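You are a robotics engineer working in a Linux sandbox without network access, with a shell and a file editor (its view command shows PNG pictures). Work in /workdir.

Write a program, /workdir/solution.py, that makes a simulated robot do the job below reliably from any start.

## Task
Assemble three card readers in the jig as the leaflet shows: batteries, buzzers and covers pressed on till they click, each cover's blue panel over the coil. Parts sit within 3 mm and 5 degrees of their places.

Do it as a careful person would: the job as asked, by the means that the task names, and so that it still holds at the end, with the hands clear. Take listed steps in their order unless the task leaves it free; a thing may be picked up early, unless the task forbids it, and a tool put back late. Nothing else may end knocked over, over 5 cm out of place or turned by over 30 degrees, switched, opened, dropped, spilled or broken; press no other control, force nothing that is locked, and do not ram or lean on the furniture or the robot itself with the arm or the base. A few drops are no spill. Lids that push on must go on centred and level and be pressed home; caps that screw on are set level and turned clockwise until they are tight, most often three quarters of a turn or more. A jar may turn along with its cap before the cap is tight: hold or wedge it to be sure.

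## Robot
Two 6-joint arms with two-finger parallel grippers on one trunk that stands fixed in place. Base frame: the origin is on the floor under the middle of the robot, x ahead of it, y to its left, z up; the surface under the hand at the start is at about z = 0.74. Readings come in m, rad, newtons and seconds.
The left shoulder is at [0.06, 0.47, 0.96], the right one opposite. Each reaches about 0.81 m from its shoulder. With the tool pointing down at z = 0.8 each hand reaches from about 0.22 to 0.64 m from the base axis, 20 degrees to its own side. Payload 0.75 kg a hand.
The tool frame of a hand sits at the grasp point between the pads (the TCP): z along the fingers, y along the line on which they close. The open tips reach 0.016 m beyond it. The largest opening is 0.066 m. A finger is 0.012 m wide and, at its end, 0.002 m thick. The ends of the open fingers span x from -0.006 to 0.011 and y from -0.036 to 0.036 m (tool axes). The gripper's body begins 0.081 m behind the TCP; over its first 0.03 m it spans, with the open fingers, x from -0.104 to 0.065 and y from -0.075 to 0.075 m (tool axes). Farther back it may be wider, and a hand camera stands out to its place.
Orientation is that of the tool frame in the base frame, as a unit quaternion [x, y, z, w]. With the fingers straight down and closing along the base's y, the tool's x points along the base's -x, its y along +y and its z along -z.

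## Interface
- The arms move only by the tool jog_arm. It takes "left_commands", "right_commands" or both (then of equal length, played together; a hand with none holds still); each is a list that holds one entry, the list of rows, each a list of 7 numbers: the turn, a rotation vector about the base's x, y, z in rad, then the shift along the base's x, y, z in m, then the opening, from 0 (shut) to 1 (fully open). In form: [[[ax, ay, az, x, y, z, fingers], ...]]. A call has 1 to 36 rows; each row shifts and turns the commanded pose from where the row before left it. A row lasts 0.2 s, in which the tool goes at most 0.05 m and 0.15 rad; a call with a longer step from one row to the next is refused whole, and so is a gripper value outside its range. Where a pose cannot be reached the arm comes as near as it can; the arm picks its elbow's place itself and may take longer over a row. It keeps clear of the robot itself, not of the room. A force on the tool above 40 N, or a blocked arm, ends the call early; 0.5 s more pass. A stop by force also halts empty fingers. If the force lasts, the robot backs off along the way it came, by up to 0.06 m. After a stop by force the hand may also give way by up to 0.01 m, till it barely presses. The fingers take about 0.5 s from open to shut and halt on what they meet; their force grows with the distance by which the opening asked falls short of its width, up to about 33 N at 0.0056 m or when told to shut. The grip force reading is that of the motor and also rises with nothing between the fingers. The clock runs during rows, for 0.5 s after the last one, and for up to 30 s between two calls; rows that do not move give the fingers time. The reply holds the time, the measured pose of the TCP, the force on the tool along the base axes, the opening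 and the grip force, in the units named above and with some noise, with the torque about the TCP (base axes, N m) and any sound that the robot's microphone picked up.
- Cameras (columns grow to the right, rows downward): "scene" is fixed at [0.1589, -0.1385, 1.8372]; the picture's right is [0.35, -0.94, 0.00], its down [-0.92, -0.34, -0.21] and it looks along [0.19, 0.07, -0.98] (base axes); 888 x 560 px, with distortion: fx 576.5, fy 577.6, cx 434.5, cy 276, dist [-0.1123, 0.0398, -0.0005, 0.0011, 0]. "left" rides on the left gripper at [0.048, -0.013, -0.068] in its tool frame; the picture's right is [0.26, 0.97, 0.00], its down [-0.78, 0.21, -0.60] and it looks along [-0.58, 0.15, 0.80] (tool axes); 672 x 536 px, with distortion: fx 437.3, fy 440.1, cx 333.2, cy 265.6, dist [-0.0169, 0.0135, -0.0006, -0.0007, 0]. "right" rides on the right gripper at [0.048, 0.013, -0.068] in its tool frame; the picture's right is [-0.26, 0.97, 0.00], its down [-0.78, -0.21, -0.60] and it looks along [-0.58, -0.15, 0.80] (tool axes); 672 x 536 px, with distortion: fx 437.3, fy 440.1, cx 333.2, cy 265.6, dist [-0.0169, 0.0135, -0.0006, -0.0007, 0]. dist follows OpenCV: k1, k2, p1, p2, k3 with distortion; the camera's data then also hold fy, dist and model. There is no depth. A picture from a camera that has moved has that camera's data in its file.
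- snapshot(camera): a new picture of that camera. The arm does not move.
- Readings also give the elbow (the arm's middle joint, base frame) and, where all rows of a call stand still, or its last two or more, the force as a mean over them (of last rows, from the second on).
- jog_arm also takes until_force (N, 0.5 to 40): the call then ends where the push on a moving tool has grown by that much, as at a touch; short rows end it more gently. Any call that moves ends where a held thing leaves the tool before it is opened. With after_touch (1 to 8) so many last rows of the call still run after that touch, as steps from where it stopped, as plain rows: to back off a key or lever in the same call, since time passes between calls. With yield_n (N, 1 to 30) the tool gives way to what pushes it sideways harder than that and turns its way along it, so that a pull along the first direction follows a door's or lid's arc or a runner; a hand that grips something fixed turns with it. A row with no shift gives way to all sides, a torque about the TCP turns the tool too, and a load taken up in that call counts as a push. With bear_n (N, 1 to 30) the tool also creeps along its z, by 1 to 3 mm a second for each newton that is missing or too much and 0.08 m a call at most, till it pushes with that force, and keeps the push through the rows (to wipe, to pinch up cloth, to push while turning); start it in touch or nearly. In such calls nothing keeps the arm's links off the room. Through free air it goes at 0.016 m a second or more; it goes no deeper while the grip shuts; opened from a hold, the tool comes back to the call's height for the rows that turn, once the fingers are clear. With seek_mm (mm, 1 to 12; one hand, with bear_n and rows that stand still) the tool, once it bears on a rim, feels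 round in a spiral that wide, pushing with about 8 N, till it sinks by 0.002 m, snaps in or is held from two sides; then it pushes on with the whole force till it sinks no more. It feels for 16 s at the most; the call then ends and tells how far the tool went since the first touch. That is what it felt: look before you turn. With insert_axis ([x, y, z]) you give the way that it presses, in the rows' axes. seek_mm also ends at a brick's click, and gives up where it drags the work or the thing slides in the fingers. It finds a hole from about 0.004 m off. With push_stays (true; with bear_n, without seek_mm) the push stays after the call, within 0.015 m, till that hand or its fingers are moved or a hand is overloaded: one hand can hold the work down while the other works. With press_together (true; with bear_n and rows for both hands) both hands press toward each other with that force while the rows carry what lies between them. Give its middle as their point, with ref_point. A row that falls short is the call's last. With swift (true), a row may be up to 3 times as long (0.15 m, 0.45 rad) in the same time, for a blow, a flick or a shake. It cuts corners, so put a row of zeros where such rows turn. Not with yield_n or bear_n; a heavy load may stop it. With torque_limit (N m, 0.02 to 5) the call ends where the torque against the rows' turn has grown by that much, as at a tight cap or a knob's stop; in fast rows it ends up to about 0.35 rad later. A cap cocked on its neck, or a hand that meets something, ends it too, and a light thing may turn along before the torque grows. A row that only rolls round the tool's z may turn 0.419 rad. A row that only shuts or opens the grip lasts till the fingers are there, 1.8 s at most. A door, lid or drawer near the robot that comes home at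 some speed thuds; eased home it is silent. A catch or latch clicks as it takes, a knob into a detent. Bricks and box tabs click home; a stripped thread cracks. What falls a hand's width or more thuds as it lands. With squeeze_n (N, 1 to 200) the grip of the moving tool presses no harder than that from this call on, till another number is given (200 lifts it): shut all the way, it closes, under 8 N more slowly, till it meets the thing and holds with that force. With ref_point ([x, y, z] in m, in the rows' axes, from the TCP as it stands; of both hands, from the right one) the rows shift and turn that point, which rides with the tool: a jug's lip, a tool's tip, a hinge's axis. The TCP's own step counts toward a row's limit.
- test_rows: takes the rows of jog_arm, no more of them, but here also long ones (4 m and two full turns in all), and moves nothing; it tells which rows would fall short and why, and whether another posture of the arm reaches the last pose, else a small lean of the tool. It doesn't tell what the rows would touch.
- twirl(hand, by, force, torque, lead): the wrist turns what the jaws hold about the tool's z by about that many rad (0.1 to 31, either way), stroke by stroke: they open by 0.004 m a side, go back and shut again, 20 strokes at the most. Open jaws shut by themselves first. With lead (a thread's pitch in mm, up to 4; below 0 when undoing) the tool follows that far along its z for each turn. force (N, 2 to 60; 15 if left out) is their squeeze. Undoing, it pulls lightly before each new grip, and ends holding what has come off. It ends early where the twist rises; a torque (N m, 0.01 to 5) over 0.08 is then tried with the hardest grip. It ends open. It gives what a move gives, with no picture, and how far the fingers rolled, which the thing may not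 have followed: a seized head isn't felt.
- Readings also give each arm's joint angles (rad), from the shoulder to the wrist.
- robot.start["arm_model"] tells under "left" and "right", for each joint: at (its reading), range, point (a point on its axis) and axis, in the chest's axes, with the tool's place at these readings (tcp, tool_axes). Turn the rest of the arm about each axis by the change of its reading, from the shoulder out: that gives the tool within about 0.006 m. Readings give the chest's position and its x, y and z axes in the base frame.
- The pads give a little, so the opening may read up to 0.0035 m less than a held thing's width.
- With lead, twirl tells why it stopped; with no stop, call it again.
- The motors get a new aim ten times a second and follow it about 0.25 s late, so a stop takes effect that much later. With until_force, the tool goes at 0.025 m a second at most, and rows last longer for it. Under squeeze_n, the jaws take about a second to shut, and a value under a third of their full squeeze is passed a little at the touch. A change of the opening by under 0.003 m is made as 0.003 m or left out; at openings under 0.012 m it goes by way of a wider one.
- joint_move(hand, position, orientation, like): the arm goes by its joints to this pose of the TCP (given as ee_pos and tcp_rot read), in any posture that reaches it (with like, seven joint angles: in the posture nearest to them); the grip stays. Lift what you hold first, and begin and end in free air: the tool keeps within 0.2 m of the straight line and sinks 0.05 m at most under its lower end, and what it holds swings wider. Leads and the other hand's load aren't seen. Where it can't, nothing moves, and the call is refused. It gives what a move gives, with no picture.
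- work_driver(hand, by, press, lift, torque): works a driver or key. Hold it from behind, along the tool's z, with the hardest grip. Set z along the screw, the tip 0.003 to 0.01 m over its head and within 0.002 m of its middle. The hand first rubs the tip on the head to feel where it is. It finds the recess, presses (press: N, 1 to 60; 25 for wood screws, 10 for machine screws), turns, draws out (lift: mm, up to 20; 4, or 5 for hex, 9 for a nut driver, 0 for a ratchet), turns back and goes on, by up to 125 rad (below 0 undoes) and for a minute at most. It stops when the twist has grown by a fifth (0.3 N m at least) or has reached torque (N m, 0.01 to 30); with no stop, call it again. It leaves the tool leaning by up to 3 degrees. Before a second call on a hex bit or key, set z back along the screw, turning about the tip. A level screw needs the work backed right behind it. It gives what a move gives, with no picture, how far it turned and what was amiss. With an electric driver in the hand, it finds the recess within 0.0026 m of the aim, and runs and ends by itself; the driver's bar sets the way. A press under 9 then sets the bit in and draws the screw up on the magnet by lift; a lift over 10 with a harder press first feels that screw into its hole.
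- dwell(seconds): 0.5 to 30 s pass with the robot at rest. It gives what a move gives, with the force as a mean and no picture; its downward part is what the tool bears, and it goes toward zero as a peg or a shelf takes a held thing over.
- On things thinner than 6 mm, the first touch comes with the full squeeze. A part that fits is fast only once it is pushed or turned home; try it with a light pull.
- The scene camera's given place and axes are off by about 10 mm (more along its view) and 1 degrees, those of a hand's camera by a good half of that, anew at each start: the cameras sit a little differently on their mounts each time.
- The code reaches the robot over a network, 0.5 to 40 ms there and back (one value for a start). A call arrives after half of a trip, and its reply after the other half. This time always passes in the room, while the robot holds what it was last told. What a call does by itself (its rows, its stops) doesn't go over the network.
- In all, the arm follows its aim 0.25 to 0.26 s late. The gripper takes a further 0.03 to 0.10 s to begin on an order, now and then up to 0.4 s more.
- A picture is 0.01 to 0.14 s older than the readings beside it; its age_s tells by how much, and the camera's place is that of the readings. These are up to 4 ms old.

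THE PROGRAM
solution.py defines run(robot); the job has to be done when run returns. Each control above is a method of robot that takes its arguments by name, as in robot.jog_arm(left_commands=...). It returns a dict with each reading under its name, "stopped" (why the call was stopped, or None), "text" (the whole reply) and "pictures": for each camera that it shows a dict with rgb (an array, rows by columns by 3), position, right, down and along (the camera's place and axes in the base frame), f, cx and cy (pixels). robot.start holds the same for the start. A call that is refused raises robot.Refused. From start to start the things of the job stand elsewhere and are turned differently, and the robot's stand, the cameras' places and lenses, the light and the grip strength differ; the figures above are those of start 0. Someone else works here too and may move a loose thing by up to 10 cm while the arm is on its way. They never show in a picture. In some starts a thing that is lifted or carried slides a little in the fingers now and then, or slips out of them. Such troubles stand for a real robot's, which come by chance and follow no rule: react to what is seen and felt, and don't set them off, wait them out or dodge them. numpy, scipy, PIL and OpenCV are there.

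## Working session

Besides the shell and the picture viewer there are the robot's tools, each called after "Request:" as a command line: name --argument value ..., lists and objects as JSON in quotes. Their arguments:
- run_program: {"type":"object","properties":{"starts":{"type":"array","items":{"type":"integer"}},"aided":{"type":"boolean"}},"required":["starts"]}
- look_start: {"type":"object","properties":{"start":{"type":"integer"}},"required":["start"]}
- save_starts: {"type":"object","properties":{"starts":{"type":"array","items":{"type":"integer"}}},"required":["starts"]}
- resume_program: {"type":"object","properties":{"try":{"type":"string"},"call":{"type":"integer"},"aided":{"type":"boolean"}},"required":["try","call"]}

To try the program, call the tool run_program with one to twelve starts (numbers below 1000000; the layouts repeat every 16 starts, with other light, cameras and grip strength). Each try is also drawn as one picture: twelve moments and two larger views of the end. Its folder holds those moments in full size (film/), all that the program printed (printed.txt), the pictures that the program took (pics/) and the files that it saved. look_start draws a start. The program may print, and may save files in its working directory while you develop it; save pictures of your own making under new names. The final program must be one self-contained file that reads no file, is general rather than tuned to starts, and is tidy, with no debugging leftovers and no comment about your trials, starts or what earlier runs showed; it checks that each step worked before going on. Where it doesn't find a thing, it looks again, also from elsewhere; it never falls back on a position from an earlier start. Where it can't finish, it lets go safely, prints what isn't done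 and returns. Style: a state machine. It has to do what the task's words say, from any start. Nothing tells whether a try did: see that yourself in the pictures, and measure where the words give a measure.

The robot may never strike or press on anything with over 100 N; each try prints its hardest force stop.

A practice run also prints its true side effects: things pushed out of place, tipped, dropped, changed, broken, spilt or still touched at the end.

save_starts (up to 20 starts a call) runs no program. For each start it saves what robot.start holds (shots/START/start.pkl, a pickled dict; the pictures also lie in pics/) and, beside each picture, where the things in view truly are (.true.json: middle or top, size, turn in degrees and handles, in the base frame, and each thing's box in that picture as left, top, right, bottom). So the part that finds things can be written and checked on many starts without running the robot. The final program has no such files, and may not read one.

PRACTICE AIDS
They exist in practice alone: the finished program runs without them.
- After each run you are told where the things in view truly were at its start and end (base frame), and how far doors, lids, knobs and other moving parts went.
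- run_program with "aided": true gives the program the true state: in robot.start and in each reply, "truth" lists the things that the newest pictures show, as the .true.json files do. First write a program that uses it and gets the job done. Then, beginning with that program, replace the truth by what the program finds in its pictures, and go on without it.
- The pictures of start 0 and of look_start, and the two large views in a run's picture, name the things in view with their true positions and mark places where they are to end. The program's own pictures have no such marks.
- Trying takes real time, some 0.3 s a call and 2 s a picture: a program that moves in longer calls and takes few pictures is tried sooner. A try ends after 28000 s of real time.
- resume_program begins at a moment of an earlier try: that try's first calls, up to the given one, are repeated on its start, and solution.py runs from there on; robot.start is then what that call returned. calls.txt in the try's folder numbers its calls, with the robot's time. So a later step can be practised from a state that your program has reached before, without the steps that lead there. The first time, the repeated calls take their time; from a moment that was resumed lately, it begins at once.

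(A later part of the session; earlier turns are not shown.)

```bash
cd /workdir && cat src/j_plan.py
```

```text
# ---------------------------------------------------------------- planning

HOVER = 35 * MM
JIG_TO_WALL = 0.238
STAGING_COST, RESCUE_COST, DRAGGING_COST = 6.0, 20.0, 25.0
ROOMY, TIGHT = 1.5 * MM, 0.5 * MM

# Where a part is gripped, in mm: (yaw of the hand, width) pairs, places along it, lowest tip, rolls in degrees.
GRIPS = {
    'chassis': (((90, 54), (270, 54)), (0, -20, 20), 1.4, (0, -5, 5)),
    'board': (((90, 42), (270, 42)), (-3, -7, 2), 0.3, (0,)),
    'battery': (((90, 18), (0, 32)), (0,), 7.0, (0, -10, 10)),
    'buzzer': (((0, 16),), (0,), 7.0, (0,)),
    'cover': (((90, 54), (270, 54)), (0, -20, 20), 6.0, (0, -6, 6, -12, 12)),
}
AWKWARD_GRIPS = {
    'chassis': (((90, 54), (270, 54)), (0, -15, 15, -30, 30, -42, 42), 3.0, (0, -10, 10)),
    'board': (((90, 42), (270, 42), (0, 56), (180, 56)), (-3, -12, -21, 5), 1.2, (0, -10, 10, -20, 20)),
    'battery': (((90, 18), (0, 32)), (0, -4, 4), 7.0, (0, -10, 10)),
    'buzzer': (((0, 16),), (0,), 7.0, (0, -10, 10)),
    'cover': (((90, 54), (270, 54)), (0, -15, 15, -30, 30, -42, 42), 11.0, (0, -10, 10)),
}

# How a part that lay askew may be let go: its slant in degrees, its height in mm, and the cost of that.
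RESTS = dict.fromkeys(SMALL, ((0, 0, 0), (12, 0, 0.5), (24, 0, 2), (90, 0, 12), (102, 0, 12.5), (114, 0, 14),
                              (180, 0, 24)))
RESTS['board'] = (0, 0, 0), (50, 35, 8), (62, 25, 9), (62, 35, 11), (62, 45, 14), (180, 0, 42)
PRESS_POINTS = {'chassis': (0, 10, 11.9), 'board': (0, -4, 4.4), 'battery': (0, 0, 14), 'buzzer': (0, 0, 14),
                'cover': (0, 0, 21)}


def rim_points(outline, z, spacing):
    """Points round a polygon at a height, all in mm, as metres."""
    runs = [np.linspace(a, b, int(norm(b - a) / spacing) + 2)[:-1] for a, b in zip(outline, np.roll(outline, -1, 0))]
    points = np.vstack(runs)
    return np.c_[points, np.full(len(points), z)] * MM


def finger_points(opening):
    half = np.vstack([rim_points(finger_section(opening / MM, back), 16 - back, 3 + back / 4)
                      for back in (0, 2, 4, 7, 10, 14, 19, 25, 32, 40, 50, 62)])
    return np.vstack([half, half * [1, -1, 1]])


BODY_POINTS = np.vstack([rim_points(rect(-30, 65, -75, 75), -81, 10), rim_points(rect(-102, -30, -25, 25), -95, 10),
                         rim_points(rect(-111, 65, -25, 25), -117, 12), rim_points(rect(-45, 65, -75, 75), -125, 15),
                         rim_points(circle(0, 0, 55, 12), -200, 40)])
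HAND_CORNERS = np.vstack([rim_points(rect(-2, 9, -35, 35), 16, 99), BODY_POINTS])
HAND_CORNERS = HAND_CORNERS[ConvexHull(HAND_CORNERS).vertices]


def hull_points(shape):
    outline = rect(shape.low[0], shape.high[0], shape.low[1], shape.high[1]) / MM
    return np.vstack([rim_points(outline, z / MM, 8) for z in (shape.low[2], shape.high[2])])


def view_cost(tools):
    """Leaning hands and grazing views are both worse."""
    lean = np.arccos(np.clip(-tools[..., 2, 2], -1, 1))
    slant = np.arccos(np.clip(0.47 * tools[..., 2, 0] - 0.88 * tools[..., 2, 2], -1, 1))
    return (lean / (35 * DEG)) ** 2 + (np.maximum(slant - 45 * DEG, 0) / (18 * DEG)) ** 2


class Grasp:
    """The tool's pose in a part's frame as the fingers close, and once the part has settled between them."""

    def __init__(self, yaw, pitch, roll, width, along, lowest):
        def placed(rotation):
            pose = frame(rotation=rotation)
            tips = carry(pose, finger_points(width))[:, 2].min()
            place = along * np.abs([np.cos(yaw), np.sin(yaw)])
            return frame(np.r_[place - carry(pose, TIP - 2 * MM * UP)[:2], lowest - tips], rotation)

        self.pose, self.held, self.width = placed(hand_down(yaw, pitch, roll)), placed(hand_down(yaw, pitch)), width
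        self.oddness = (roll / (5 * DEG)) ** 2 + (along / 0.016) ** 2 + 0.3 * (width < 0.02)
        self.cost = view_cost(self.held) + self.oddness


def grasps_of(sides, places, lowest, rolls):
    return [Grasp(yaw * DEG, pitch * DEG, roll * DEG, width * MM, along * MM, lowest * MM)
            for yaw, width in sides for pitch in range(-40, 51, 5) for roll in rolls for along in places]


def tilts_of(kind):
    """Level and slightly tilted poses in which a part can be let go in its seat, each with its cost."""
    tilts = [(0.0, np.eye(4))]
    for turn in np.array([[2, 0, 0], [4, 0, 0], [0, 3, 0], [0, 6, 0]]) * DEG:
        lift = np.abs(turn) @ SHAPES[kind].high[[1, 0, 2]]
        if lift < 2.3 * MM:
            tilts += [(1.5 + 0.8 * (lift / MM) ** 2, frame(lift * UP, spin(way * turn))) for way in (1, -1)]
    return sorted(tilts, key=lambda tilt: tilt[0])


def rests_of(kind, axis):
    """Poses in which a part can be let go on the bench, turned about one of its axes, each with its cost."""
    return [(cost, shifted(SHAPES[kind].resting(spin(angle * DEG * way * axis)), height * MM * UP))
            for angle, height, cost in RESTS.get(kind, [(0, 0, 0)]) for way in ((1, -1) if angle % 180 else (1,))]


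def tumbles_of(kind, axis):
    """The turns after which a part offers the same width to fingers that close along one of its axes."""
    turns = np.outer([0, 0.5, 1, 1.5], axis) if kind in SMALL else np.outer([0, 1], np.cross(axis, UP))
    return [SHAPES[kind].turned(spin(np.pi * turn)) for turn in turns]


def lookouts_of(arm):
    """Poses high over the near half of the bench."""
    poses = [frame([x, y * arm.side, z], hand_down(yaw * DEG, pitch * DEG))
             for x in (0.22, 0.29, 0.36, 0.43) for y in np.arange(0.06, 0.6, 0.1)
             for z, pitch in ((1.0, -24), (0.95, -12), (0.95, 0), (0.95, 12)) for yaw in (-60, 0, 60)]
    return [pose for pose in poses if arm.reaches(pose, -0.1) and carry(pose, BODY_POINTS)[:, 0].max() < 0.55]


class Move:
    """Takes a part to a seat or, with none, to a spot on the bench; with no grasp, by dragging it.

    `rest` is the part's pose on the spot, `lie` its pose in the seat as it is let go."""

    def __init__(self, cost, arm, part, grasp=None, turn=None, seat=None, spot=None, rest=np.eye(4)):
        self.cost, self.arm, self.part, self.grasp, self.turn = cost, arm, part, grasp, turn
        self.seat, self.spot, self.rest, self.lie = seat, spot, rest, None

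    @property
    def tool(self):
        return self.part.pose @ self.turn @ self.grasp.pose


class Planner:
    """Weighs the ways to grip, carry and set down a part. A cost is infinite where a way is barred."""

    def __init__(self, world):
        self.world = world
        self.grasps = {kind: grasps_of(*grips) for kind, grips in GRIPS.items()}
        self.turns = {kind: np.array([frame(rotation=rot_z(2 * np.pi * k / count)) for k in range(count)])
                      for kind, count in SYMMETRY.items()}
        self.tilts = {kind: tilts_of(kind) for kind in GRIPS}
        self.fingers, self.setbacks = {}, []
        self.lookouts = [(arm, pose) for arm in world.arms for pose in lookouts_of(arm)]

    def room(self, points):
        """How far each point is from the robot's platform, the bases of its arms and the wall behind the bench."""
        x, y, z = np.moveaxis(points, -1, 0)
        platform = np.maximum(x - 0.18, z - 0.835)
        bases = np.maximum(np.hypot(x - 0.06, np.abs(y) - 0.47) - 0.13, z - 1)
        wall = JIG_TO_WALL - carry(inv(levelled(self.world.jig.pose)), points)[..., 1]
        return np.minimum(np.minimum(platform, bases), wall)

    def gap(self, points, skip=()):
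        """The least distance of some points from the known things, up to 2 cm."""
        gap, low, high = 0.02, points.min(0), points.max(0)
        for thing in self.world.things:
            if thing not in skip and not isinstance(thing.parent, Arm):
                pose = thing.pose
                middle = carry(pose, thing.shape.middle)
                margin = 0.006 + min(thing.doubt, 0.03) if thing.kind == 'leaflet' else 0
                if norm(middle - np.clip(middle, low, high)) < thing.shape.radius + 0.02 + margin:
                    gap = min(gap, thing.shape.distance(carry(inv(pose), points), 0.02 + margin) - margin)
        return gap

    def finger_gap(self, tool, opening, skip=()):
        key = round(opening / MM)
        if key not in self.fingers:
            self.fingers[key] = finger_points(key * MM)
        return self.gap(carry(tool, self.fingers[key]), skip)

    def body_gap(self, tool, skip=()):
        points = carry(tool, BODY_POINTS)
        return min(self.gap(points, skip), points[:, 2].min() - TABLE_Z)

    def opening(self, tool, width, skip, margin=ROOMY):
        """The widest useful opening at which the hand fits round a part on the bench, or None."""
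        if self.body_gap(tool, skip) < 6 * MM or self.room(carry(tool, HAND_CORNERS)).min() < 8 * MM:
            return None
        for spare in (12, 8, 5):
            opening = min(width + spare * MM, WIDEST)
            gap = self.finger_gap(tool, opening, skip)
            if gap > ROOMY:
                break
        return opening if gap > margin else None

    def grip_opening(self, tool, width, part, margin=ROOMY):
        """The same for a hand that is to come straight down round a part, which may lie askew."""
        tips = carry(tool, TIP + np.outer([-1, 1], [0, width / 2 + 6 * MM, 0]))
        fits = tips[:, 2].min() > TABLE_Z - 2 * MM and abs(tool[2, 1]) < np.sin(25 * DEG)
        return self.opening(tool, width, [part], margin) if fits else None

    def fits_seat(self, tool, width, skip, margin=0.4 * MM):
        return self.body_gap(tool, skip) > 3.6 * MM + margin and all(
            self.finger_gap(tool, width + spare, skip) > margin for spare in (0, 4 * MM))

    def release_opening(self, arm, width):
        """How far the fingers can open from the part that they hold."""
        openings = [min(width + spare * MM, WIDEST) for spare in (12, 8, 6)]
        return next((opening for opening in openings if self.finger_gap(arm.pose, opening) > MM), width + 4 * MM)

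    def strain(self, arm, tools):
        """How near the arm is to its limits, or to where it had trouble; infinite where it cannot work."""
        joints, above = arm.solve(tools), tools.copy()
        above[..., 2, 3] += HOVER
        room = self.room(HAND_CORNERS @ tools[..., :3, :3].swapaxes(-1, -2) + tools[..., None, :3, 3]).min(-1)
        _, shoulder, elbow, _, pitch, roll = np.moveaxis(joints, -1, 0)
        excess = [3 * (shoulder - 1.1), 0.9 - elbow, 3 * (0.65 - elbow), elbow - 2.35, 0.6 - pitch, pitch - 1.9,
                  np.abs(roll) - 2.6, 20 * (0.035 - room)]
        strain = ((np.maximum(excess, 0) / 0.25) ** 2).sum(0)
        for pose in [pose for hand, pose in self.setbacks if hand is arm]:
            turned = 3 - (tools[..., :3, :3] * pose[:3, :3]).sum((-1, -2))
            strain = strain + 1.5 * np.exp(-(norm(tools[..., :2, 3] - pose[:2, 3]) / 0.04) ** 2 - turned / 0.07)
        return np.where(arm.reaches(tools) & arm.reaches(above) & (room > 0.012), strain, np.inf)

    def options(self, arm, kind, pose, held, fits):
        """For each grasp the cost and the best of the part's like turns, with the part at this pose."""
        grasps, turns = self.grasps[kind], self.turns[kind]
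        tools = pose @ turns[:, None] @ np.array([grasp.held if held else grasp.pose for grasp in grasps])
        strains = self.strain(arm, tools)
        costs, best = np.full(len(grasps), np.inf), np.zeros(len(grasps), int)
        for g in np.flatnonzero(np.isfinite(strains).any(0)):
            for t in np.argsort(strains[:, g]):
                if np.isfinite(strains[t, g]) and fits(tools[t, g], grasps[g].width):
                    costs[g], best[g] = strains[t, g], t
                    break
        return costs, best

    def spots(self, part):
        """Poses for a part on the bench as [place, yaw], how cramped each is, and where small parts are in the way."""
        world = self.world
        free = world.bare.astype(np.uint8)
        movable = [thing for thing in world.things if thing.loose and thing.kind in ('battery', 'buzzer')] + [part]
        for thing in sorted(world.things, key=lambda thing: thing not in movable):
            covered = fill_shape(np.zeros_like(free), thing.shape, thing.pose,
                                 lambda points: (points[:, :2] - AREA_LOW) / MAP_CELL)
            if thing not in movable:
                free[covered > 0] = 0
            elif thing.pose[2, 3] < TABLE_Z + 2 * MM:
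                free[cv2.dilate(covered, np.ones((5, 5), np.uint8)) > 0] = 1
        room = cv2.distanceTransform(np.pad(free, 1), cv2.DIST_L2, 5)[1:-1, 1:-1] * MAP_CELL
        half = part.shape.high[:2]
        places = world.cells[::2, ::2][room[::2, ::2] > half[0] + 0.01]
        poses = np.array([frame([0, 0, TABLE_Z], rot_z(yaw)) for yaw in np.arange(24) * 15 * DEG])
        poses = np.repeat(poses[None], len(places), 0)
        poses[..., :2, 3] = places[:, None]
        outline = rim_points(rect(*np.outer(half / MM, [-1, 1]).ravel()), 0, 12)
        points = poses[..., None, :2, 3] + outline[:, :2] @ poses[..., :2, :2].swapaxes(-1, -2)
        cells = np.clip(np.round((points - AREA_LOW) / MAP_CELL).astype(int), 0, np.array(room.shape[::-1]) - 1)
        room, blocked = room[cells[..., 1], cells[..., 0]].min(-1), {}
        for thing in movable:
            if thing is not part:
                local = ((thing.middle[:2] - poses[..., :2, 3])[..., None, :] @ poses[..., :2, :2])[..., 0, :]
                gap = norm(np.maximum(np.abs(local) - half, 0)) - norm(thing.shape.high[:2])
                blocked[thing] = gap < 0.008
                room = np.where(blocked[thing], room, np.minimum(room, gap + 0.006))
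        return poses, np.where(room > 0.011, (np.maximum(0.028 - room, 0) / 0.012) ** 2, np.inf), blocked

    def via_spots(self, kind, poses, usable, ends):
        """The cheapest grasp between each spot and one end of a journey: its cost, arm and number."""
        grasps, count = self.grasps[kind], SYMMETRY[kind]
        best = np.full(usable.shape + (3,), np.inf)
        for a, (arm, costs) in enumerate(zip(self.world.arms, ends)):
            near = usable & (norm(poses[..., :3, 3] - arm.kinematics.shoulder) < 0.8)
            leans = {}
            for g in np.argsort(costs)[:np.isfinite(costs).sum()]:
                leans.setdefault(tuple(np.round(grasps[g].held[:3, :3].ravel(), 3)), g)
            for g in leans.values():
                cost = np.full(usable.shape, np.inf)
                cost[near] = costs[g] + self.strain(arm, poses[near] @ grasps[g].held)
                cost = np.tile(cost.reshape(len(cost), count, -1).min(1), count)
                better = cost < best[..., 0]
                best[better] = np.c_[cost[better], np.tile([a, g], (better.sum(), 1))]
        return best

    def picks(self, part):
        return [self.options(arm, part.kind, part.pose, False,
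                             lambda *hand: not part.tumbled and self.grip_opening(*hand, part))
                for arm in self.world.arms]

    def drops(self, seat, parts):
        """For each arm and each grasp the cost of putting a part into a seat."""
        own = np.array([grasp.cost for grasp in self.grasps[seat.kind]])
        costs = np.full((len(self.world.arms), len(own)), np.inf)
        for cost, tilt in self.tilts[seat.kind]:
            if costs.min() > 2 * cost:
                costs = np.minimum(costs, [cost + own + self.options(
                    arm, seat.kind, seat.pose @ tilt, True, lambda *hand: self.fits_seat(*hand, parts))[0]
                    for arm in self.world.arms])
        return costs

    def next_move(self, parts, seats):
        """The cheapest way to bring one of these parts to one of these seats, or nearer to it."""
        kind, arms = parts[0].kind, self.world.arms
        grasps, turns = self.grasps[kind], self.turns[kind]
        picks = {part: self.picks(part) for part in parts}
        drops = {seat: self.drops(seat, parts) for seat in seats}
        moves = []
        for part in parts:
            for seat in seats:
                for arm, (costs, best), drop in zip(arms, picks[part], drops[seat]):
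                    totals = costs + drop + 2 * part.failures
                    g = np.argmin(totals)
                    moves.append(Move(totals[g], arm, part, grasps[g], turns[best[g]], seat))
        if min(move.cost for move in moves) > STAGING_COST:
            for part in parts:
                moves += self.to_bench(part, picks[part], np.min(list(drops.values()), 0))
        if min(move.cost for move in moves) == np.inf:
            for part in parts:
                moves += self.to_bench(part, picks[part], liking=self.liking_for_the_middle)
        if min(move.cost for move in moves) > DRAGGING_COST:
            for part in parts:
                if np.min([costs for costs, _ in picks[part]]) > STAGING_COST or not part.level:
                    moves += self.rescues(part) + (self.drags(part) if part.level else [])
        move = min(moves, key=lambda move: move.cost)
        return move if np.isfinite(move.cost) else None

    def liking_for_the_middle(self, part, places):
        distances = norm(places - [0.33, 0])
        return np.where(distances < norm(part.middle[:2] - [0.33, 0]) - 0.05, 10 * distances, np.inf)

    def to_bench(self, part, picks, drops=None, liking=None):
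        """A move to a spot from which one of `drops` follows, or to one that is liked; a list of one move or none.

        If a small part lies on the best spot, the move is the one that puts that part aside."""
        kind, arms, grasps = part.kind, self.world.arms, self.grasps[part.kind]
        poses, total, blocked = self.spots(part)
        total += sum(blocked.values()) * (1e3 if liking else STAGING_COST) + STAGING_COST + 2 * part.failures
        if liking:
            total += liking(part, poses[..., :2, 3])
        if not (total < 1e3).any():
            return []
        own = np.array([grasp.cost for grasp in grasps])
        legs = [self.via_spots(kind, poses, total < 1e3, [costs + 0.6 * own for costs, _ in picks])]
        if drops is not None:
            legs.append(self.via_spots(kind, poses, np.isfinite(legs[0][..., 0]), drops))
        total += sum(leg[..., 0] for leg in legs)
        for index in zip(*np.unravel_index(np.argsort(total, axis=None)[:600], total.shape)):
            if total[index] > 1e3:
                break
            spot, blockers = poses[index], [thing for thing, mask in blocked.items() if mask[index]]
            hands = [leg[index][1:].astype(int) for leg in legs]
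            if any(self.best_tool(arms[a], kind, spot, grasps[g].held,
                                  lambda tool: self.opening(tool, grasps[g].width, [part] + blockers)) is None
                   for a, g in hands):
                continue
            if not blockers:
                a, g = hands[0]
                return [Move(total[index], arms[a], part, grasps[g], self.turns[kind][picks[a][1][g]], spot=spot)]
            moves = self.to_bench(blockers[0], self.picks(blockers[0]), liking=lambda thing, places: np.where(
                norm(places - spot[:2, 3]) > 0.13, 8 * norm(places - thing.middle[:2]), np.inf))
            for move in moves:
                move.cost = total[index]
            return moves
        return []

    def awkward_picks(self, arm, part, grasps):
        """The best way to grip a part that lies anyhow for each slant of the hand on it: cost, grasp and turn."""
        tumbles = np.stack([tumbles_of(part.kind, grasp.held[:3, 1]) for grasp in grasps], 1)
        turns = self.turns[part.kind][:, None, None] @ tumbles
        tools = part.pose @ turns @ np.array([grasp.pose for grasp in grasps])
        costs = self.strain(arm, tools) + view_cost(tools) + [0.3 * grasp.oddness for grasp in grasps]
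        costs += (np.maximum(np.abs(tools[..., 2, 1]) - np.sin(13 * DEG), 0) / 0.08) ** 2
        picks = {}
        for t, q, g in zip(*np.unravel_index(np.argsort(costs, axis=None)[:(costs < 30).sum()], costs.shape)):
            slant, grasp = (q, *np.round(grasps[g].held[:3, :3].ravel(), 3)), grasps[g]
            if slant not in picks and self.grip_opening(tools[t, q, g], grasp.width, part, TIGHT):
                tight = self.grip_opening(tools[t, q, g], grasp.width, part) is None
                picks[slant] = costs[t, q, g] + 3 * tight, grasp, turns[t, q, g]
        return picks.values()

    def rescues(self, part):
        """A move that lays an awkward part on open bench, upright or nearer to it; a list of one move or none."""
        poses, cramped, blocked = self.spots(part)
        cramped += 1e3 * sum(blocked.values()) + 5 * norm(poses[..., :2, 3] - [0.35, 0]) + 2 * part.failures
        some = RANDOM.permutation(np.flatnonzero(cramped < 1e3))[:1500]
        poses, cramped = poses.reshape(-1, 4, 4)[some], cramped.ravel()[some]
        grasps = grasps_of(*AWKWARD_GRIPS[part.kind])
        ways = [(cost + more + view_cost(rest @ turn @ grasp.held), arm, grasp, turn, rest)
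                for arm in self.world.arms for cost, grasp, turn in self.awkward_picks(arm, part, grasps)
                for more, rest in rests_of(part.kind, (turn @ grasp.held)[:3, 1])]
        moves, least = [], 60.0
        for cost, arm, grasp, turn, rest in sorted(ways, key=lambda way: way[0]):
            if cost < least:
                tools = poses @ rest @ turn @ grasp.held
                costs = cost + cramped + self.strain(arm, tools) + (1 + poses[:, 0, :3] @ rest[:3, 2])
                for k in np.argsort(costs)[:min((costs < least).sum(), 20)]:
                    if self.opening(shifted(tools[k], -5 * MM * UP), grasp.width, [part]):
                        least = costs[k]
                        moves = [Move(RESCUE_COST + least, arm, part, grasp, turn, spot=poses[k], rest=rest)]
                        break
        return moves

    def drags(self, part):
        """A move that drags a part over the bench to where it is easier to grip; a list of one move or none."""
        poses, total, blocked = self.spots(part)
        shifts = (poses[..., :3, 3] - part.pose[:3, 3]) * [1, 1, 0]
        usable = (poses[..., :3, 0] @ part.pose[:3, 0] > np.cos(8 * DEG)) & (np.abs(norm(shifts) - 0.065) < 0.035)
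        own = np.array([grasp.cost for grasp in self.grasps[part.kind]])
        total += self.via_spots(part.kind, poses, usable, [own, own])[..., 0] + 20 * norm(shifts)
        total[~usable | (sum(blocked.values()) > 0)] = np.inf
        hull = carry(part.pose, hull_points(part.shape))
        tools = [self.press_tool(arm, part)[0] for arm in self.world.arms]
        for index in zip(*np.unravel_index(np.argsort(total, axis=None)[:np.isfinite(total).sum()], total.shape)):
            way = np.linspace(0, shifts[index], 5)[1:]
            if self.gap(np.vstack(hull + way[:, None]), [part]) < min(5 * MM, self.gap(hull, [part])):
                continue
            for arm, tool in zip(self.world.arms, tools):
                if tool is not None and all(np.isfinite(self.strain(arm, shifted(tool, shift)))
                                            and self.body_gap(shifted(tool, shift)) > 6 * MM for shift in way):
                    return [Move(DRAGGING_COST + total[index], arm, part, spot=poses[index])]
        return []

    def best_tool(self, arm, kind, pose, hold, fits):
        """The tool's best pose, among a part's like turns, for the part at a pose with the tool at `hold` in it."""
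        tools = pose @ self.turns[kind] @ hold
        strains = self.strain(arm, tools) + 0.02 * norm(arm.solve(tools) - arm.joints) + 20 * tools[:, 2, 1] ** 2
        return next((tools[k] for k in np.argsort(strains) if np.isfinite(strains[k]) and fits(tools[k])), None)

    def seat_tool(self, arm, seat, hold, width, skip=()):
        """The tool's pose that brings a part to its seat, a little tilted if need be."""
        best, least = None, np.inf
        for cost, tilt in self.tilts[seat.kind]:
            tool = None if cost > least else self.best_tool(arm, seat.kind, seat.pose @ tilt, hold,
                                                            lambda tool: self.fits_seat(tool, width, skip, -0.4 * MM))
            if tool is not None and cost + self.strain(arm, tool) < least:
                best, least = tool, cost + self.strain(arm, tool)
        return best

    def spot_for(self, arm, width, rest):
        """A spot on the bench where an arm can put down what it holds."""
        part = arm.held
        poses, costs, blocked = self.spots(part)
        tools = poses @ rest @ inv(part.value)
        costs += self.strain(arm, tools) + 5 * norm(poses[..., :2, 3] - part.middle[:2]) + 1e3 * sum(blocked.values())
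        for index in zip(*np.unravel_index(np.argsort(costs, axis=None)[:600], costs.shape)):
            if costs[index] < 1e3 and self.opening(tools[index], width, [part]):
                return poses[index]
        return None

    def press_tool(self, arm, part):
        """The tool's pose with the shut fingertips on a part, leaning along the arm, and the point that touches."""
        top = carry(part.pose, np.array(PRESS_POINTS[part.kind]) * MM)
        way, tips = top - arm.kinematics.shoulder, rim_points(rect(-1.5, 8.5, -1.6, 1.6), 16, 1)
        options = []
        for pitch in np.arange(0, 61, 5) * DEG:
            for twist in np.arange(-150, 151, 30) * DEG:
                rotation = hand_down(np.arctan2(way[1], way[0]), pitch) @ rot_z(twist)
                heights = tips @ rotation[2]
                point = tips[heights < heights.min() + 0.3 * MM].mean(0)
                tool = frame(top - rotation @ point, rotation)
                cost = 2 * self.strain(arm, tool) + (pitch / (25 * DEG)) ** 2 + 0.3 * abs(twist - arm.joints[5])
                options.append((cost, tool, point))
        for cost, tool, point in sorted(options, key=lambda option: option[0]):
            if np.isfinite(cost) and self.body_gap(tool) > 8 * MM and self.finger_gap(tool, 0, [part]) > 2 * MM:
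                return tool, point
        return None, None

    def arm_for(self, part):
        """The arm that reaches the top of a part with the least strain, or None."""
        tools = {arm: self.press_tool(arm, part)[0] for arm in self.world.arms}
        arms = [arm for arm, tool in tools.items() if tool is not None]
        return min(arms, key=lambda arm: self.strain(arm, tools[arm]), default=None)

    def lookout(self, arms, weights):
        """One of these arms and a pose, not used before, from which the most shows of the map's weighted cells."""
        world, windows = self.world, {}
        rays = np.dstack([*np.meshgrid(np.arange(-20, 21) / 25, np.arange(-16, 17) / 25), np.ones((33, 41))])
        for arm in arms:
            owners = first_hits([(fingers_shape(WIDEST), inv(arm.camera.value))], rays.reshape(-1, 3))[3]
            window = (owners.reshape(33, 41) < 0) & (np.abs(rays) < [0.75, 0.59, 2]).all(-1)
            windows[arm] = cv2.erode(window.astype(np.uint8), np.ones((3, 3), np.uint8))
        weights = (weights * world.within(*world.bench()))[::4, ::4]
        points = np.dstack([world.cells[::4, ::4], np.full(weights.shape, TABLE_Z)])

        def gain(arm, pose):
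            camera = pose @ arm.camera.value
            seen = carry(inv(camera), points)
            cells = np.clip(np.round(25 * seen[..., :2] / np.maximum(seen[..., 2:], 0.01)) + [20, 16], 0, [40, 32])
            shown = windows[arm][cells[..., 1].astype(int), cells[..., 0].astype(int)]
            return (weights * shown * world.clarity(camera[:3, 3], 4)).sum() * (0.6 if arm.parked else 1)

        gains = [gain(arm, pose) if arm in arms else -1 for arm, pose in self.lookouts]
        return self.lookouts.pop(int(np.argmax(gains)))

    def route(self, arm, goal):
        """Joint angles through which an arm reaches a pose, well clear of everything."""
        load = carry(arm.held.value, hull_points(arm.held.shape)) if arm.held else np.zeros((0, 3))
        hand = np.vstack([BODY_POINTS, finger_points(max(arm.width, arm.grip * WIDEST))[::3], load])

        def clearance(joints):
            points = carry(arm.tool(joints), hand)
            return min(self.gap(points), points[:, 2].min() - TABLE_Z - 0.02, self.room(points).min() - 0.005)

        def drawn_in(pose, height, back):
            inward = unit(np.r_[arm.kinematics.shoulder[:2] - pose[:2, 3], 0])
            return shifted(pose, back * inward + max(height - pose[2, 3], 0) * UP)

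        start, end = arm.pose, arm.solve(goal)
        needed, routes = min(0.016, clearance(arm.joints), clearance(end)) - 0.002, []
        for rise, back in ((None, 0), (0, 0), (0.025, 0), (0.05, 0.02), (0.07, 0.08), (0.1, 0.16)):
            height = min(max(start[2, 3], goal[2, 3]), 0.85) + (rise or 0)
            vias = [] if rise is None else [drawn_in(pose, height, back) for pose in (start, goal)]
            knots = [arm.joints] + [np.clip(arm.solve(via), JOINT_LOW, JOINT_HIGH) for via in vias] + [end]
            path = np.vstack([np.linspace(a, b, int(np.abs(b - a).max() / 0.06) + 3) for a, b in zip(knots, knots[1:])])
            routes.append((min(map(clearance, path)), knots[1:]))
            if routes[-1][0] >= needed:
                break
        return max(routes, key=lambda route: route[0])[1]
```

```bash
cd /workdir && cat src/h_arm.py; cat dev/w3.py
```

```text
# -------------------------------------------------------------------- arms

WIDEST = 0.066
TIP = np.array([3.5, 0, 16]) * MM

# A sinking arm draws in more finely than it reaches out, so it comes down at this slant from beyond its goal.
SLANT = 0.1

# Per joint: N m/rad; then in rad the reading less the aim in a forward turn, the play that friction leaves from there
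# to a backward turn, without load and what the arm's weight adds, and how far the readings may be off.
STIFFNESS = np.array([43.0, 265.0, 227.0, 10.0, 37.0, 10.0])
LAG = np.array([-2.5, 5.5, 0, -2.5, -4.5, -2]) * 1e-3
PLAY = np.array([4.5, 1.5, 15, 4.5, 6.5, 3.5]) * 1e-3
PLAY_BY_WEIGHT = np.array([0, 36, 0, 0, 0, 0]) * 1e-3
OFFSET_SPREAD = np.array([25, 10, 12, 60, 25, 25]) * 1e-3
MOUNT_SPREAD = spread_of(3, 0.2)
OFFSET_DRIFT = np.array([0.4, 0.4, 0.6, 0.8, 0.8, 0.8]) * 1e-3

# The joints whose torque shows how much of their play is open: the torque in a forward turn, and rad per N m.
FELT = [1, 2, 4]
FORWARD_TORQUE = np.array([-0.3, -0.8, -0.2])
TORQUE_BY_WEIGHT = np.array([-1.2, 0, 0])
GIVE = np.array([7.5, 8.8, 17]) * 1e-3

NUDGES = np.stack(np.meshgrid(*[np.arange(-14, 15) * 0.5 * MM] * 3), -1).reshape(-1, 3)
NUDGES = NUDGES[NUDGES[:, 2] < -0.7 * MM]


def weight_share(joints):
    """How much of its greatest torque the arm's weight puts on the shoulder."""
    return max(0.2, 0.62 * np.sin(joints[1] + UPPER_BEND) + 0.38 * np.sin(joints[1] + joints[2]))


def play_at(joints):
    return PLAY + PLAY_BY_WEIGHT * weight_share(joints)


def aim_for(joints, change):
    """The aim that brings the joints to rest here, against weight and friction, when they come by this change."""
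    return joints - LAG - play_at(joints) * np.clip(0.5 - change / 0.0016, 0, 1)


class Trouble(Exception):
    """A step did not work out."""


class Arm:
    """One arm with its camera. Its value in the belief is what the true joint angles differ from the readings."""

    def __init__(self, robot, name, belief):
        self.robot, self.name, self.belief = robot, name, belief
        self.side = 1 if name == 'left' else -1
        start = robot.start
        self.kinematics = Kinematics(np.add(start['arm_model'][name]['point'][1], start['chest position']))
        self.value, self.mount = np.zeros(6), Body(belief, frame(self.kinematics.shoulder), MOUNT_SPREAD)
        self.forget_errors()
        self.read(start)
        view = View(start['pictures'][name])
        self.camera = Body(belief, view.given, spread_of((5, 5, 10), 0.5), self)
        self.aim, self.sent, self.slack, self.grip, self.still = self.joints, self.joints, PLAY / 2, 1.0, 2
        self.held, self.hold_picture, self.clicked, self.miss = None, None, False, np.zeros(3)
        self.bench_colour, self.calibrated, self.parked, self.in_step = first_bench_colour(view), False, False, False

    def forget_errors(self):
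        self.value = np.zeros(6)
        self.belief.reset(self, OFFSET_SPREAD)
        self.mount.put(frame(self.kinematics.shoulder), MOUNT_SPREAD)

    def read(self, reply):
        """Takes the joints from a reply, sharpened by its finer reading of the tool's pose, and their torques."""
        self.width, self.squeeze = reply[f'{self.name}_gripper_width'], reply[f'{self.name}_grip_force']
        joints = np.array(reply[f'{self.name}_joint angles'])[JOINT_SLOTS] * JOINT_SIGNS[self.name]
        told = frame(reply[f'{self.name}_ee_pos'], Rotation.from_quat(reply[f'{self.name}_tcp_rot']).as_matrix())
        weights = np.repeat([6.0, 0.5], 3)
        rates = self.kinematics.jacobian(joints) * weights[:, None]
        error = pose_error(self.kinematics.tool(joints), told) * weights
        self.joints = joints + np.linalg.solve(rates.T @ rates + np.eye(6), rates.T @ error)
        rates, force = self.kinematics.jacobian(joints), reply[f'{self.name}_force']
        self.load = norm(force)
        torque = reply[f'{self.name}_torque'] - np.linalg.lstsq(rates[3:, 3:].T, rates[:3, 3:].T @ force, 0.05)[0]
        self.torques = (rates.T @ np.r_[force, torque])[FELT] - FORWARD_TORQUE - TORQUE_BY_WEIGHT * weight_share(joints)

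    @property
    def borne(self):
        """The force with which something holds the sinking tool up."""
        wrist = self.kinematics.links(self.joints)[1][3]
        return -self.torques[0] / norm((wrist - self.kinematics.shoulder)[:2])

    @property
    def outward(self):
        return rot_z(self.joints[0])[:, 0]

    @property
    def misplacement(self):
        return self.mount.value @ frame(-self.kinematics.shoulder)

    def tool(self, joints):
        return self.misplacement @ self.kinematics.tool(joints + self.value)

    def solve(self, poses):
        return self.kinematics.solve(inv(self.misplacement) @ poses) - self.value

    @property
    def pose(self):
        return self.tool(self.joints)

    def jacobian(self, point):
        return self.kinematics.jacobian(self.joints + self.value, point)

    def links(self, pose):
        rates = self.jacobian(pose[:3, 3])
        return [(self, np.vstack([pose[:3, :3].T @ rates[:3], pose[:3, :3].T @ rates[3:]]))] + self.mount.links(pose)

    def reaches(self, poses, slack=0.0):
        joints = self.solve(poses)
        return ((joints > JOINT_LOW - slack) & (joints < JOINT_HIGH + slack)).all(-1)

    def error(self, goal, point):
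        """The shift of a point that rides with the tool, and the turn, that are left to a pose of the tool."""
        return pose_error(self.pose @ frame(point), goal @ frame(point))

    def order(self, control, **arguments):
        """Calls the robot, and notes how far each aim must go forward before its joint follows."""
        before = self.joints
        try:
            reply = control(**arguments)
        except self.robot.Refused as refusal:
            self.in_step = False
            raise Trouble(f'the {self.name} arm refused a move: {refusal}')
        self.read(reply)
        self.clicked |= 'snap' in str(reply.get('heard'))
        moved, play = self.joints - before, play_at(self.joints)
        reckoned = np.clip(self.slack + moved - (self.aim - self.sent), 0, play)
        self.slack, self.sent = np.where(np.abs(moved) > 0.0008 + play / 10, play * (moved < 0), reckoned), self.aim
        self.slack[FELT] += np.where(np.abs(moved[FELT]) > 0.006, 0.2, 0.6) * (GIVE * self.torques - self.slack[FELT])
        self.slack = np.clip(self.slack, 0, play)
        self.belief.loosen(self, OFFSET_DRIFT * min(1.0, norm(moved)) ** 0.5)
        if reply['stopped'] or 'out of reach' in reply['text']:
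            self.in_step = False
            raise Trouble(f'the {self.name} arm was stopped: {reply["stopped"] or "out of reach"}')

    def jog(self, rows, rest=0):
        """Plays rows of turn and shift, then waits `rest` rows."""
        self.still, rows = rest + (0 if rows else self.still), rows + [np.zeros(6)] * rest
        for first in range(0, len(rows), 36):
            commands = [[[*map(float, row), self.grip] for row in rows[first:first + 36]]]
            self.order(self.robot.jog_arm, **{f'{self.name}_commands': commands})

    def sync(self):
        """Makes the robot's commanded pose known again, in free air."""
        self.aim, self.still = aim_for(np.clip(self.joints, JOINT_LOW, JOINT_HIGH), np.zeros(6)), 0
        pose = self.kinematics.tool(self.aim)
        self.order(self.robot.joint_move, hand=self.name, position=pose[:3, 3].tolist(),
                   orientation=Rotation.from_matrix(pose[:3, :3]).as_quat().tolist(),
                   like=np.insert(self.aim * JOINT_SIGNS[self.name], 2, 0).tolist())
        self.in_step = True

    def send(self, aims, rest=0, stride=0.04):
        """Moves the aim through these joint angles."""
        rows = []
        for aim in aims:
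            aim = np.clip(aim, AIM_LOW, AIM_HIGH)
            whole = pose_error(self.kinematics.tool(self.aim), self.kinematics.tool(aim))
            count = int(max(norm(whole[:3]) / stride, norm(whole[3:]) / 0.13, np.abs(aim - self.aim).max() / 0.12)) + 1
            while True:
                poses = [self.kinematics.tool(joints) for joints in np.linspace(self.aim, aim, count + 1)]
                steps = np.array([np.roll(pose_error(a, b), 3) for a, b in zip(poses, poses[1:])])
                if norm(steps[:, :3]).max() < 0.145 and norm(steps[:, 3:]).max() < 0.047:
                    break
                count += 1 + count // 8
            rows, self.aim = rows + list(steps), aim
        self.jog(rows, rest)

    def follow(self, path, rest=1, stride=0.04):
        """Goes through a list of joint angles."""
        changes = np.diff([self.joints, *path], axis=0)
        self.send([aim_for(joints, change) for joints, change in zip(path, changes)], rest, stride)

    def line(self, goal, rest=1):
        """Goes straight to a pose close by, to within some millimetres."""
        start, error = self.pose, pose_error(self.pose, goal)
        shares = np.linspace(0, 1, int(norm(error[:3]) / 0.012) + 2)[1:]
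        poses = [frame(start[:3, 3] + k * error[:3], spin(k * error[3:]) @ start[:3, :3]) for k in shares]
        self.follow(list(self.solve(np.array(poses))), rest, stride=0.02)

    def slide(self, shift):
        """Shifts the aim without a turn, which the robot follows more finely than any other move."""
        self.aim = self.kinematics.solve(shifted(self.kinematics.tool(self.aim), shift))
        self.jog([np.r_[0, 0, 0, shift]])

    def nudge(self, error, point, room):
        """Makes the one small downward slide that undoes most of an error, given the joints that friction holds.

        The tool may sink by `room`. Shoulder and elbow are kept ready to go on, for taking up play turns the hand."""
        changes = NUDGES @ np.linalg.inv(self.kinematics.jacobian(self.aim))[:, :3].T
        turns = np.clip(0, changes - self.slack, changes - self.slack + play_at(self.joints))
        moves, slack = turns @ self.jacobian(carry(self.pose, point)).T, self.slack - changes + turns
        misses = (error * [1, 1, 1, 0.5, 0.5, 0.5] - moves) * [1, 1, 0.45, 0.02, 0.02, 0.05]
        costs = np.c_[misses, np.maximum(-moves[:, 2] - room, 0), slack[:, 1:3] * [0.06, 0.035], 0.04 * changes]
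        barred = ((self.aim + changes < AIM_LOW) | (self.aim + changes > AIM_HIGH)).any(1)
        if barred.all():
            raise Trouble(f'the {self.name} arm cannot sink any further')
        self.slide(NUDGES[np.argmin(norm(costs) + barred)])

    def lower(self, goal, point, stride, meet=0.0, way=UP):
        """Sinks in small steps to a pose, or till the tool rests on something. Returns the height left.

        It steers a point that rides with the tool onto the line `way` over the pose, to meet it at that height."""
        stalls, error = 0, self.error(goal, point)
        for _ in range(30):
            height = -error[2]
            if height < 0.8 * MM:
                break
            drop = np.clip(height / 2, np.clip(height, 1.2 * MM, 2 * MM), stride)
            error[:2] += (height - drop) * way[:2]
            outward = error[:3] @ self.outward
            wanted = np.clip(outward + SLANT * max(height - drop - meet, 0), -0.45 * drop, 0.3 * drop)
            error[:3] += (wanted - outward) * self.outward
            error *= not stalls
            error[2] = -drop
            self.nudge(error, point, min(height, 1.5 * stride) + 0.4 * MM)
            error = self.error(goal, point)
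            stalls = stalls + 1 if height + error[2] < 0.3 * drop and self.borne > 1.5 else 0
            if stalls >= 2 or self.borne > 5:
                self.slide(np.clip(self.borne - 1, 1.2, 6) * MM * UP)
                break
        return -error[2]

    def line_up(self, goal, point, tolerance, lead=4 * MM):
        """Comes down to `lead` over a pose in free air, on course to bring a point of the tool this close to it.

        It starts anew from above when it is off course, or when the elbow has too much play open to steer.
        The arm misses its start much alike each time that it comes to one place, so that is made up for."""
        way = UP + SLANT * self.outward
        for attempt in range(5):
            error, allowed = self.error(goal, point), tolerance * (1 + attempt / 5)
            height = -error[2]
            astray = abs(error[:3] @ self.outward + SLANT * height) > allowed + 0.14 * max(height, 0)
            astray |= attempt == 0 and self.slack[2] > 0.009
            if astray or norm(error[3:] * [0.025, 0.025, 0.055]) > allowed or not MM < height < lead + 18 * MM:
                start = shifted(goal, (lead + 4 * MM) * way)
                self.line(shifted(start, self.miss + 11 * MM * way), rest=0)
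                self.line(shifted(start, self.miss))
                self.miss = np.clip(self.miss + 0.6 * self.error(start, point)[:3], -4 * MM, 6 * MM)
            elif height < lead + MM and norm(error[:2]) < allowed + 1.5 * MM:
                break
            if self.lower(shifted(goal, min(lead, -self.error(goal, point)[2] - MM) * way), point, 5 * MM) > 1.5 * MM:
                break

    def lean(self, joints, point, force):
        """Pushes with a point of the tool, which rests on something at these joint angles.

        The shoulder works against its friction; the other joints are left where theirs holds them best."""
        torque = self.kinematics.jacobian(joints + self.value, carry(self.pose, point))[:3].T @ force
        self.send([aim_for(joints, np.eye(6)[1] * torque * 0.002) + torque / STIFFNESS], rest=1, stride=0.006)

    def push_home(self, point, forces):
        """Pushes down harder and harder till a snap is heard, and then eases off.

        A small part tips under a push that drifts, so each drift is met with a force the other way."""
        joints, start, aside = self.joints, carry(self.pose, point), np.zeros(3)
        for force in forces:
            self.lean(joints, point, aside - force * UP)
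            drift = carry(self.pose, point) - start
            if self.clicked or self.load > 33 or norm(drift) > 5 * MM:
                break
            aside[:2] = np.clip(aside[:2] - 0.6 * drift[:2] / MM, -3, 3)
        self.lean(joints, point, np.zeros(3))

    def open(self, width):
        grip = float(np.clip(width / WIDEST, 0, 1))
        if grip != self.grip:
            self.grip = grip
            self.jog([], rest=1)
        for _ in range(2):
            if grip > 0 and abs(self.width - grip * WIDEST) > 2.5 * MM:
                self.jog([], rest=2)
exec(open('/workdir/dev/rp.py').read())
from multiprocessing import Pool
def one(d):
    name=os.path.basename(d); R=Run(name); out=[]
    for a,b in zip(R.snaps,R.snaps[1:]):
        if (R.by[a]['state'],R.by[b]['state']) not in(('insert','inspect'),('set_down','set_down')): continue
        p=R.job(a).move.part
        if not isinstance(p.parent,Arm): continue
        S=R.sight(b); part=S.job.move.part
        if S.arm.held or part not in S.world.things: continue
        t=time.process_time()
        f=fit_shape(S.view,p.shape,S.scene(part)[:1],inv(S.arm.camera.value)@p.value,variance(spread_of(2,3))); g=S.fit(part)
        out.append((p.kind,f.merit if f else 0,colour_check(S.view,p.shape,S.scene(part)[:1],f.pose)[1] if f else 0,g.merit if g else 0,f.surprise if f else 0,name,b,time.process_time()-t))
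    return out
ds=[d for p in sys.argv[1:] for d in sorted(glob.glob(f'/workdir/runs/{p}_*'))]
with Pool(2) as P: res=sum(P.map(one,ds,1),[])
for k in ORDER:
    v=[r for r in res if r[0]==k]; print(k,len(v),'held merit',np.percentile([r[1] for r in v],[50,90,100]).round(2),'lying',np.percentile([r[3] for r in v],[0,10,50]).round(2),'cpu %.2f'%np.mean([r[7] for r in v]))
    for r in sorted(v,key=lambda r:-r[1])[:4]: print('    m%.2f ag%.2f lying%.2f s%.0f %s:%d'%r[1:7])
```

```bash
cd /workdir && cat build.py dev/up.py; cat pl pf; ./pl 028_start181 | sed -n '/^ *45[0-9]/,/^ *47[0-9]/p' | cut -c1-220 | head -60
```

```text
import glob,sys,re,pickle,base64,zlib
src=''.join(open(f).read() for f in sorted(glob.glob('/workdir/src/*.py')))
if 'final' not in sys.argv:
    job=src[src.index('    # States'):]
    names=[n for n in re.findall(r'    def (\w+)\(self\):',job)]
    src+='\nSTATES_DEV=%r\nRESUME=None\n'%names+open('/workdir/dev/rec.py').read()
    for a in sys.argv[1:]:
        if a.startswith('resume='):
            run,n,state=a[7:].split(':'); d=pickle.load(open(f'/workdir/runs/{run}/log.pkl','rb'))
            e=[e for e in d['log'] if e['n']==int(n)][0]
            src+='\nRESUME=(%r,%r,%r)\n'%(base64.b64encode(zlib.compress(e['dump'])),int(n)-1,state)
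        else: src+='\n'+open(a).read()
open('/workdir/solution.py','w').write(src)
compile(src,'s','exec'); print('built',len(src.splitlines()),'lines')
def _upgrade(j):
    for a in j.world.arms: a.__dict__.setdefault('miss',np.zeros(3))
#!/bin/bash
# pl RUN : printed log without noise
f=$(ls -d /workdir/runs/$1)/log.txt; [ -f $f ] || f=$(dirname $f)/printed.txt
sed -E "s/,? ?'stops so far[^']*'//" $f | grep -v -E '^    #[0-9]+ None \[\]' | sed -E 's/ +/ /g; s/\[ /[/g; s/ cpu[0-9]+//'
#!/bin/bash
# pf RUN pattern [n] : log from the last line matching the pattern, without motion lines
./pl $1 | grep -v -E '^ (line|lower|lean|open)' | awk -v p="$2" '$0~p{n=NR} {a[NR]=$0} END{for(i=n-2;i<=NR;i++)print a[i]}' | head -${3:-40} | cut -c1-170
```

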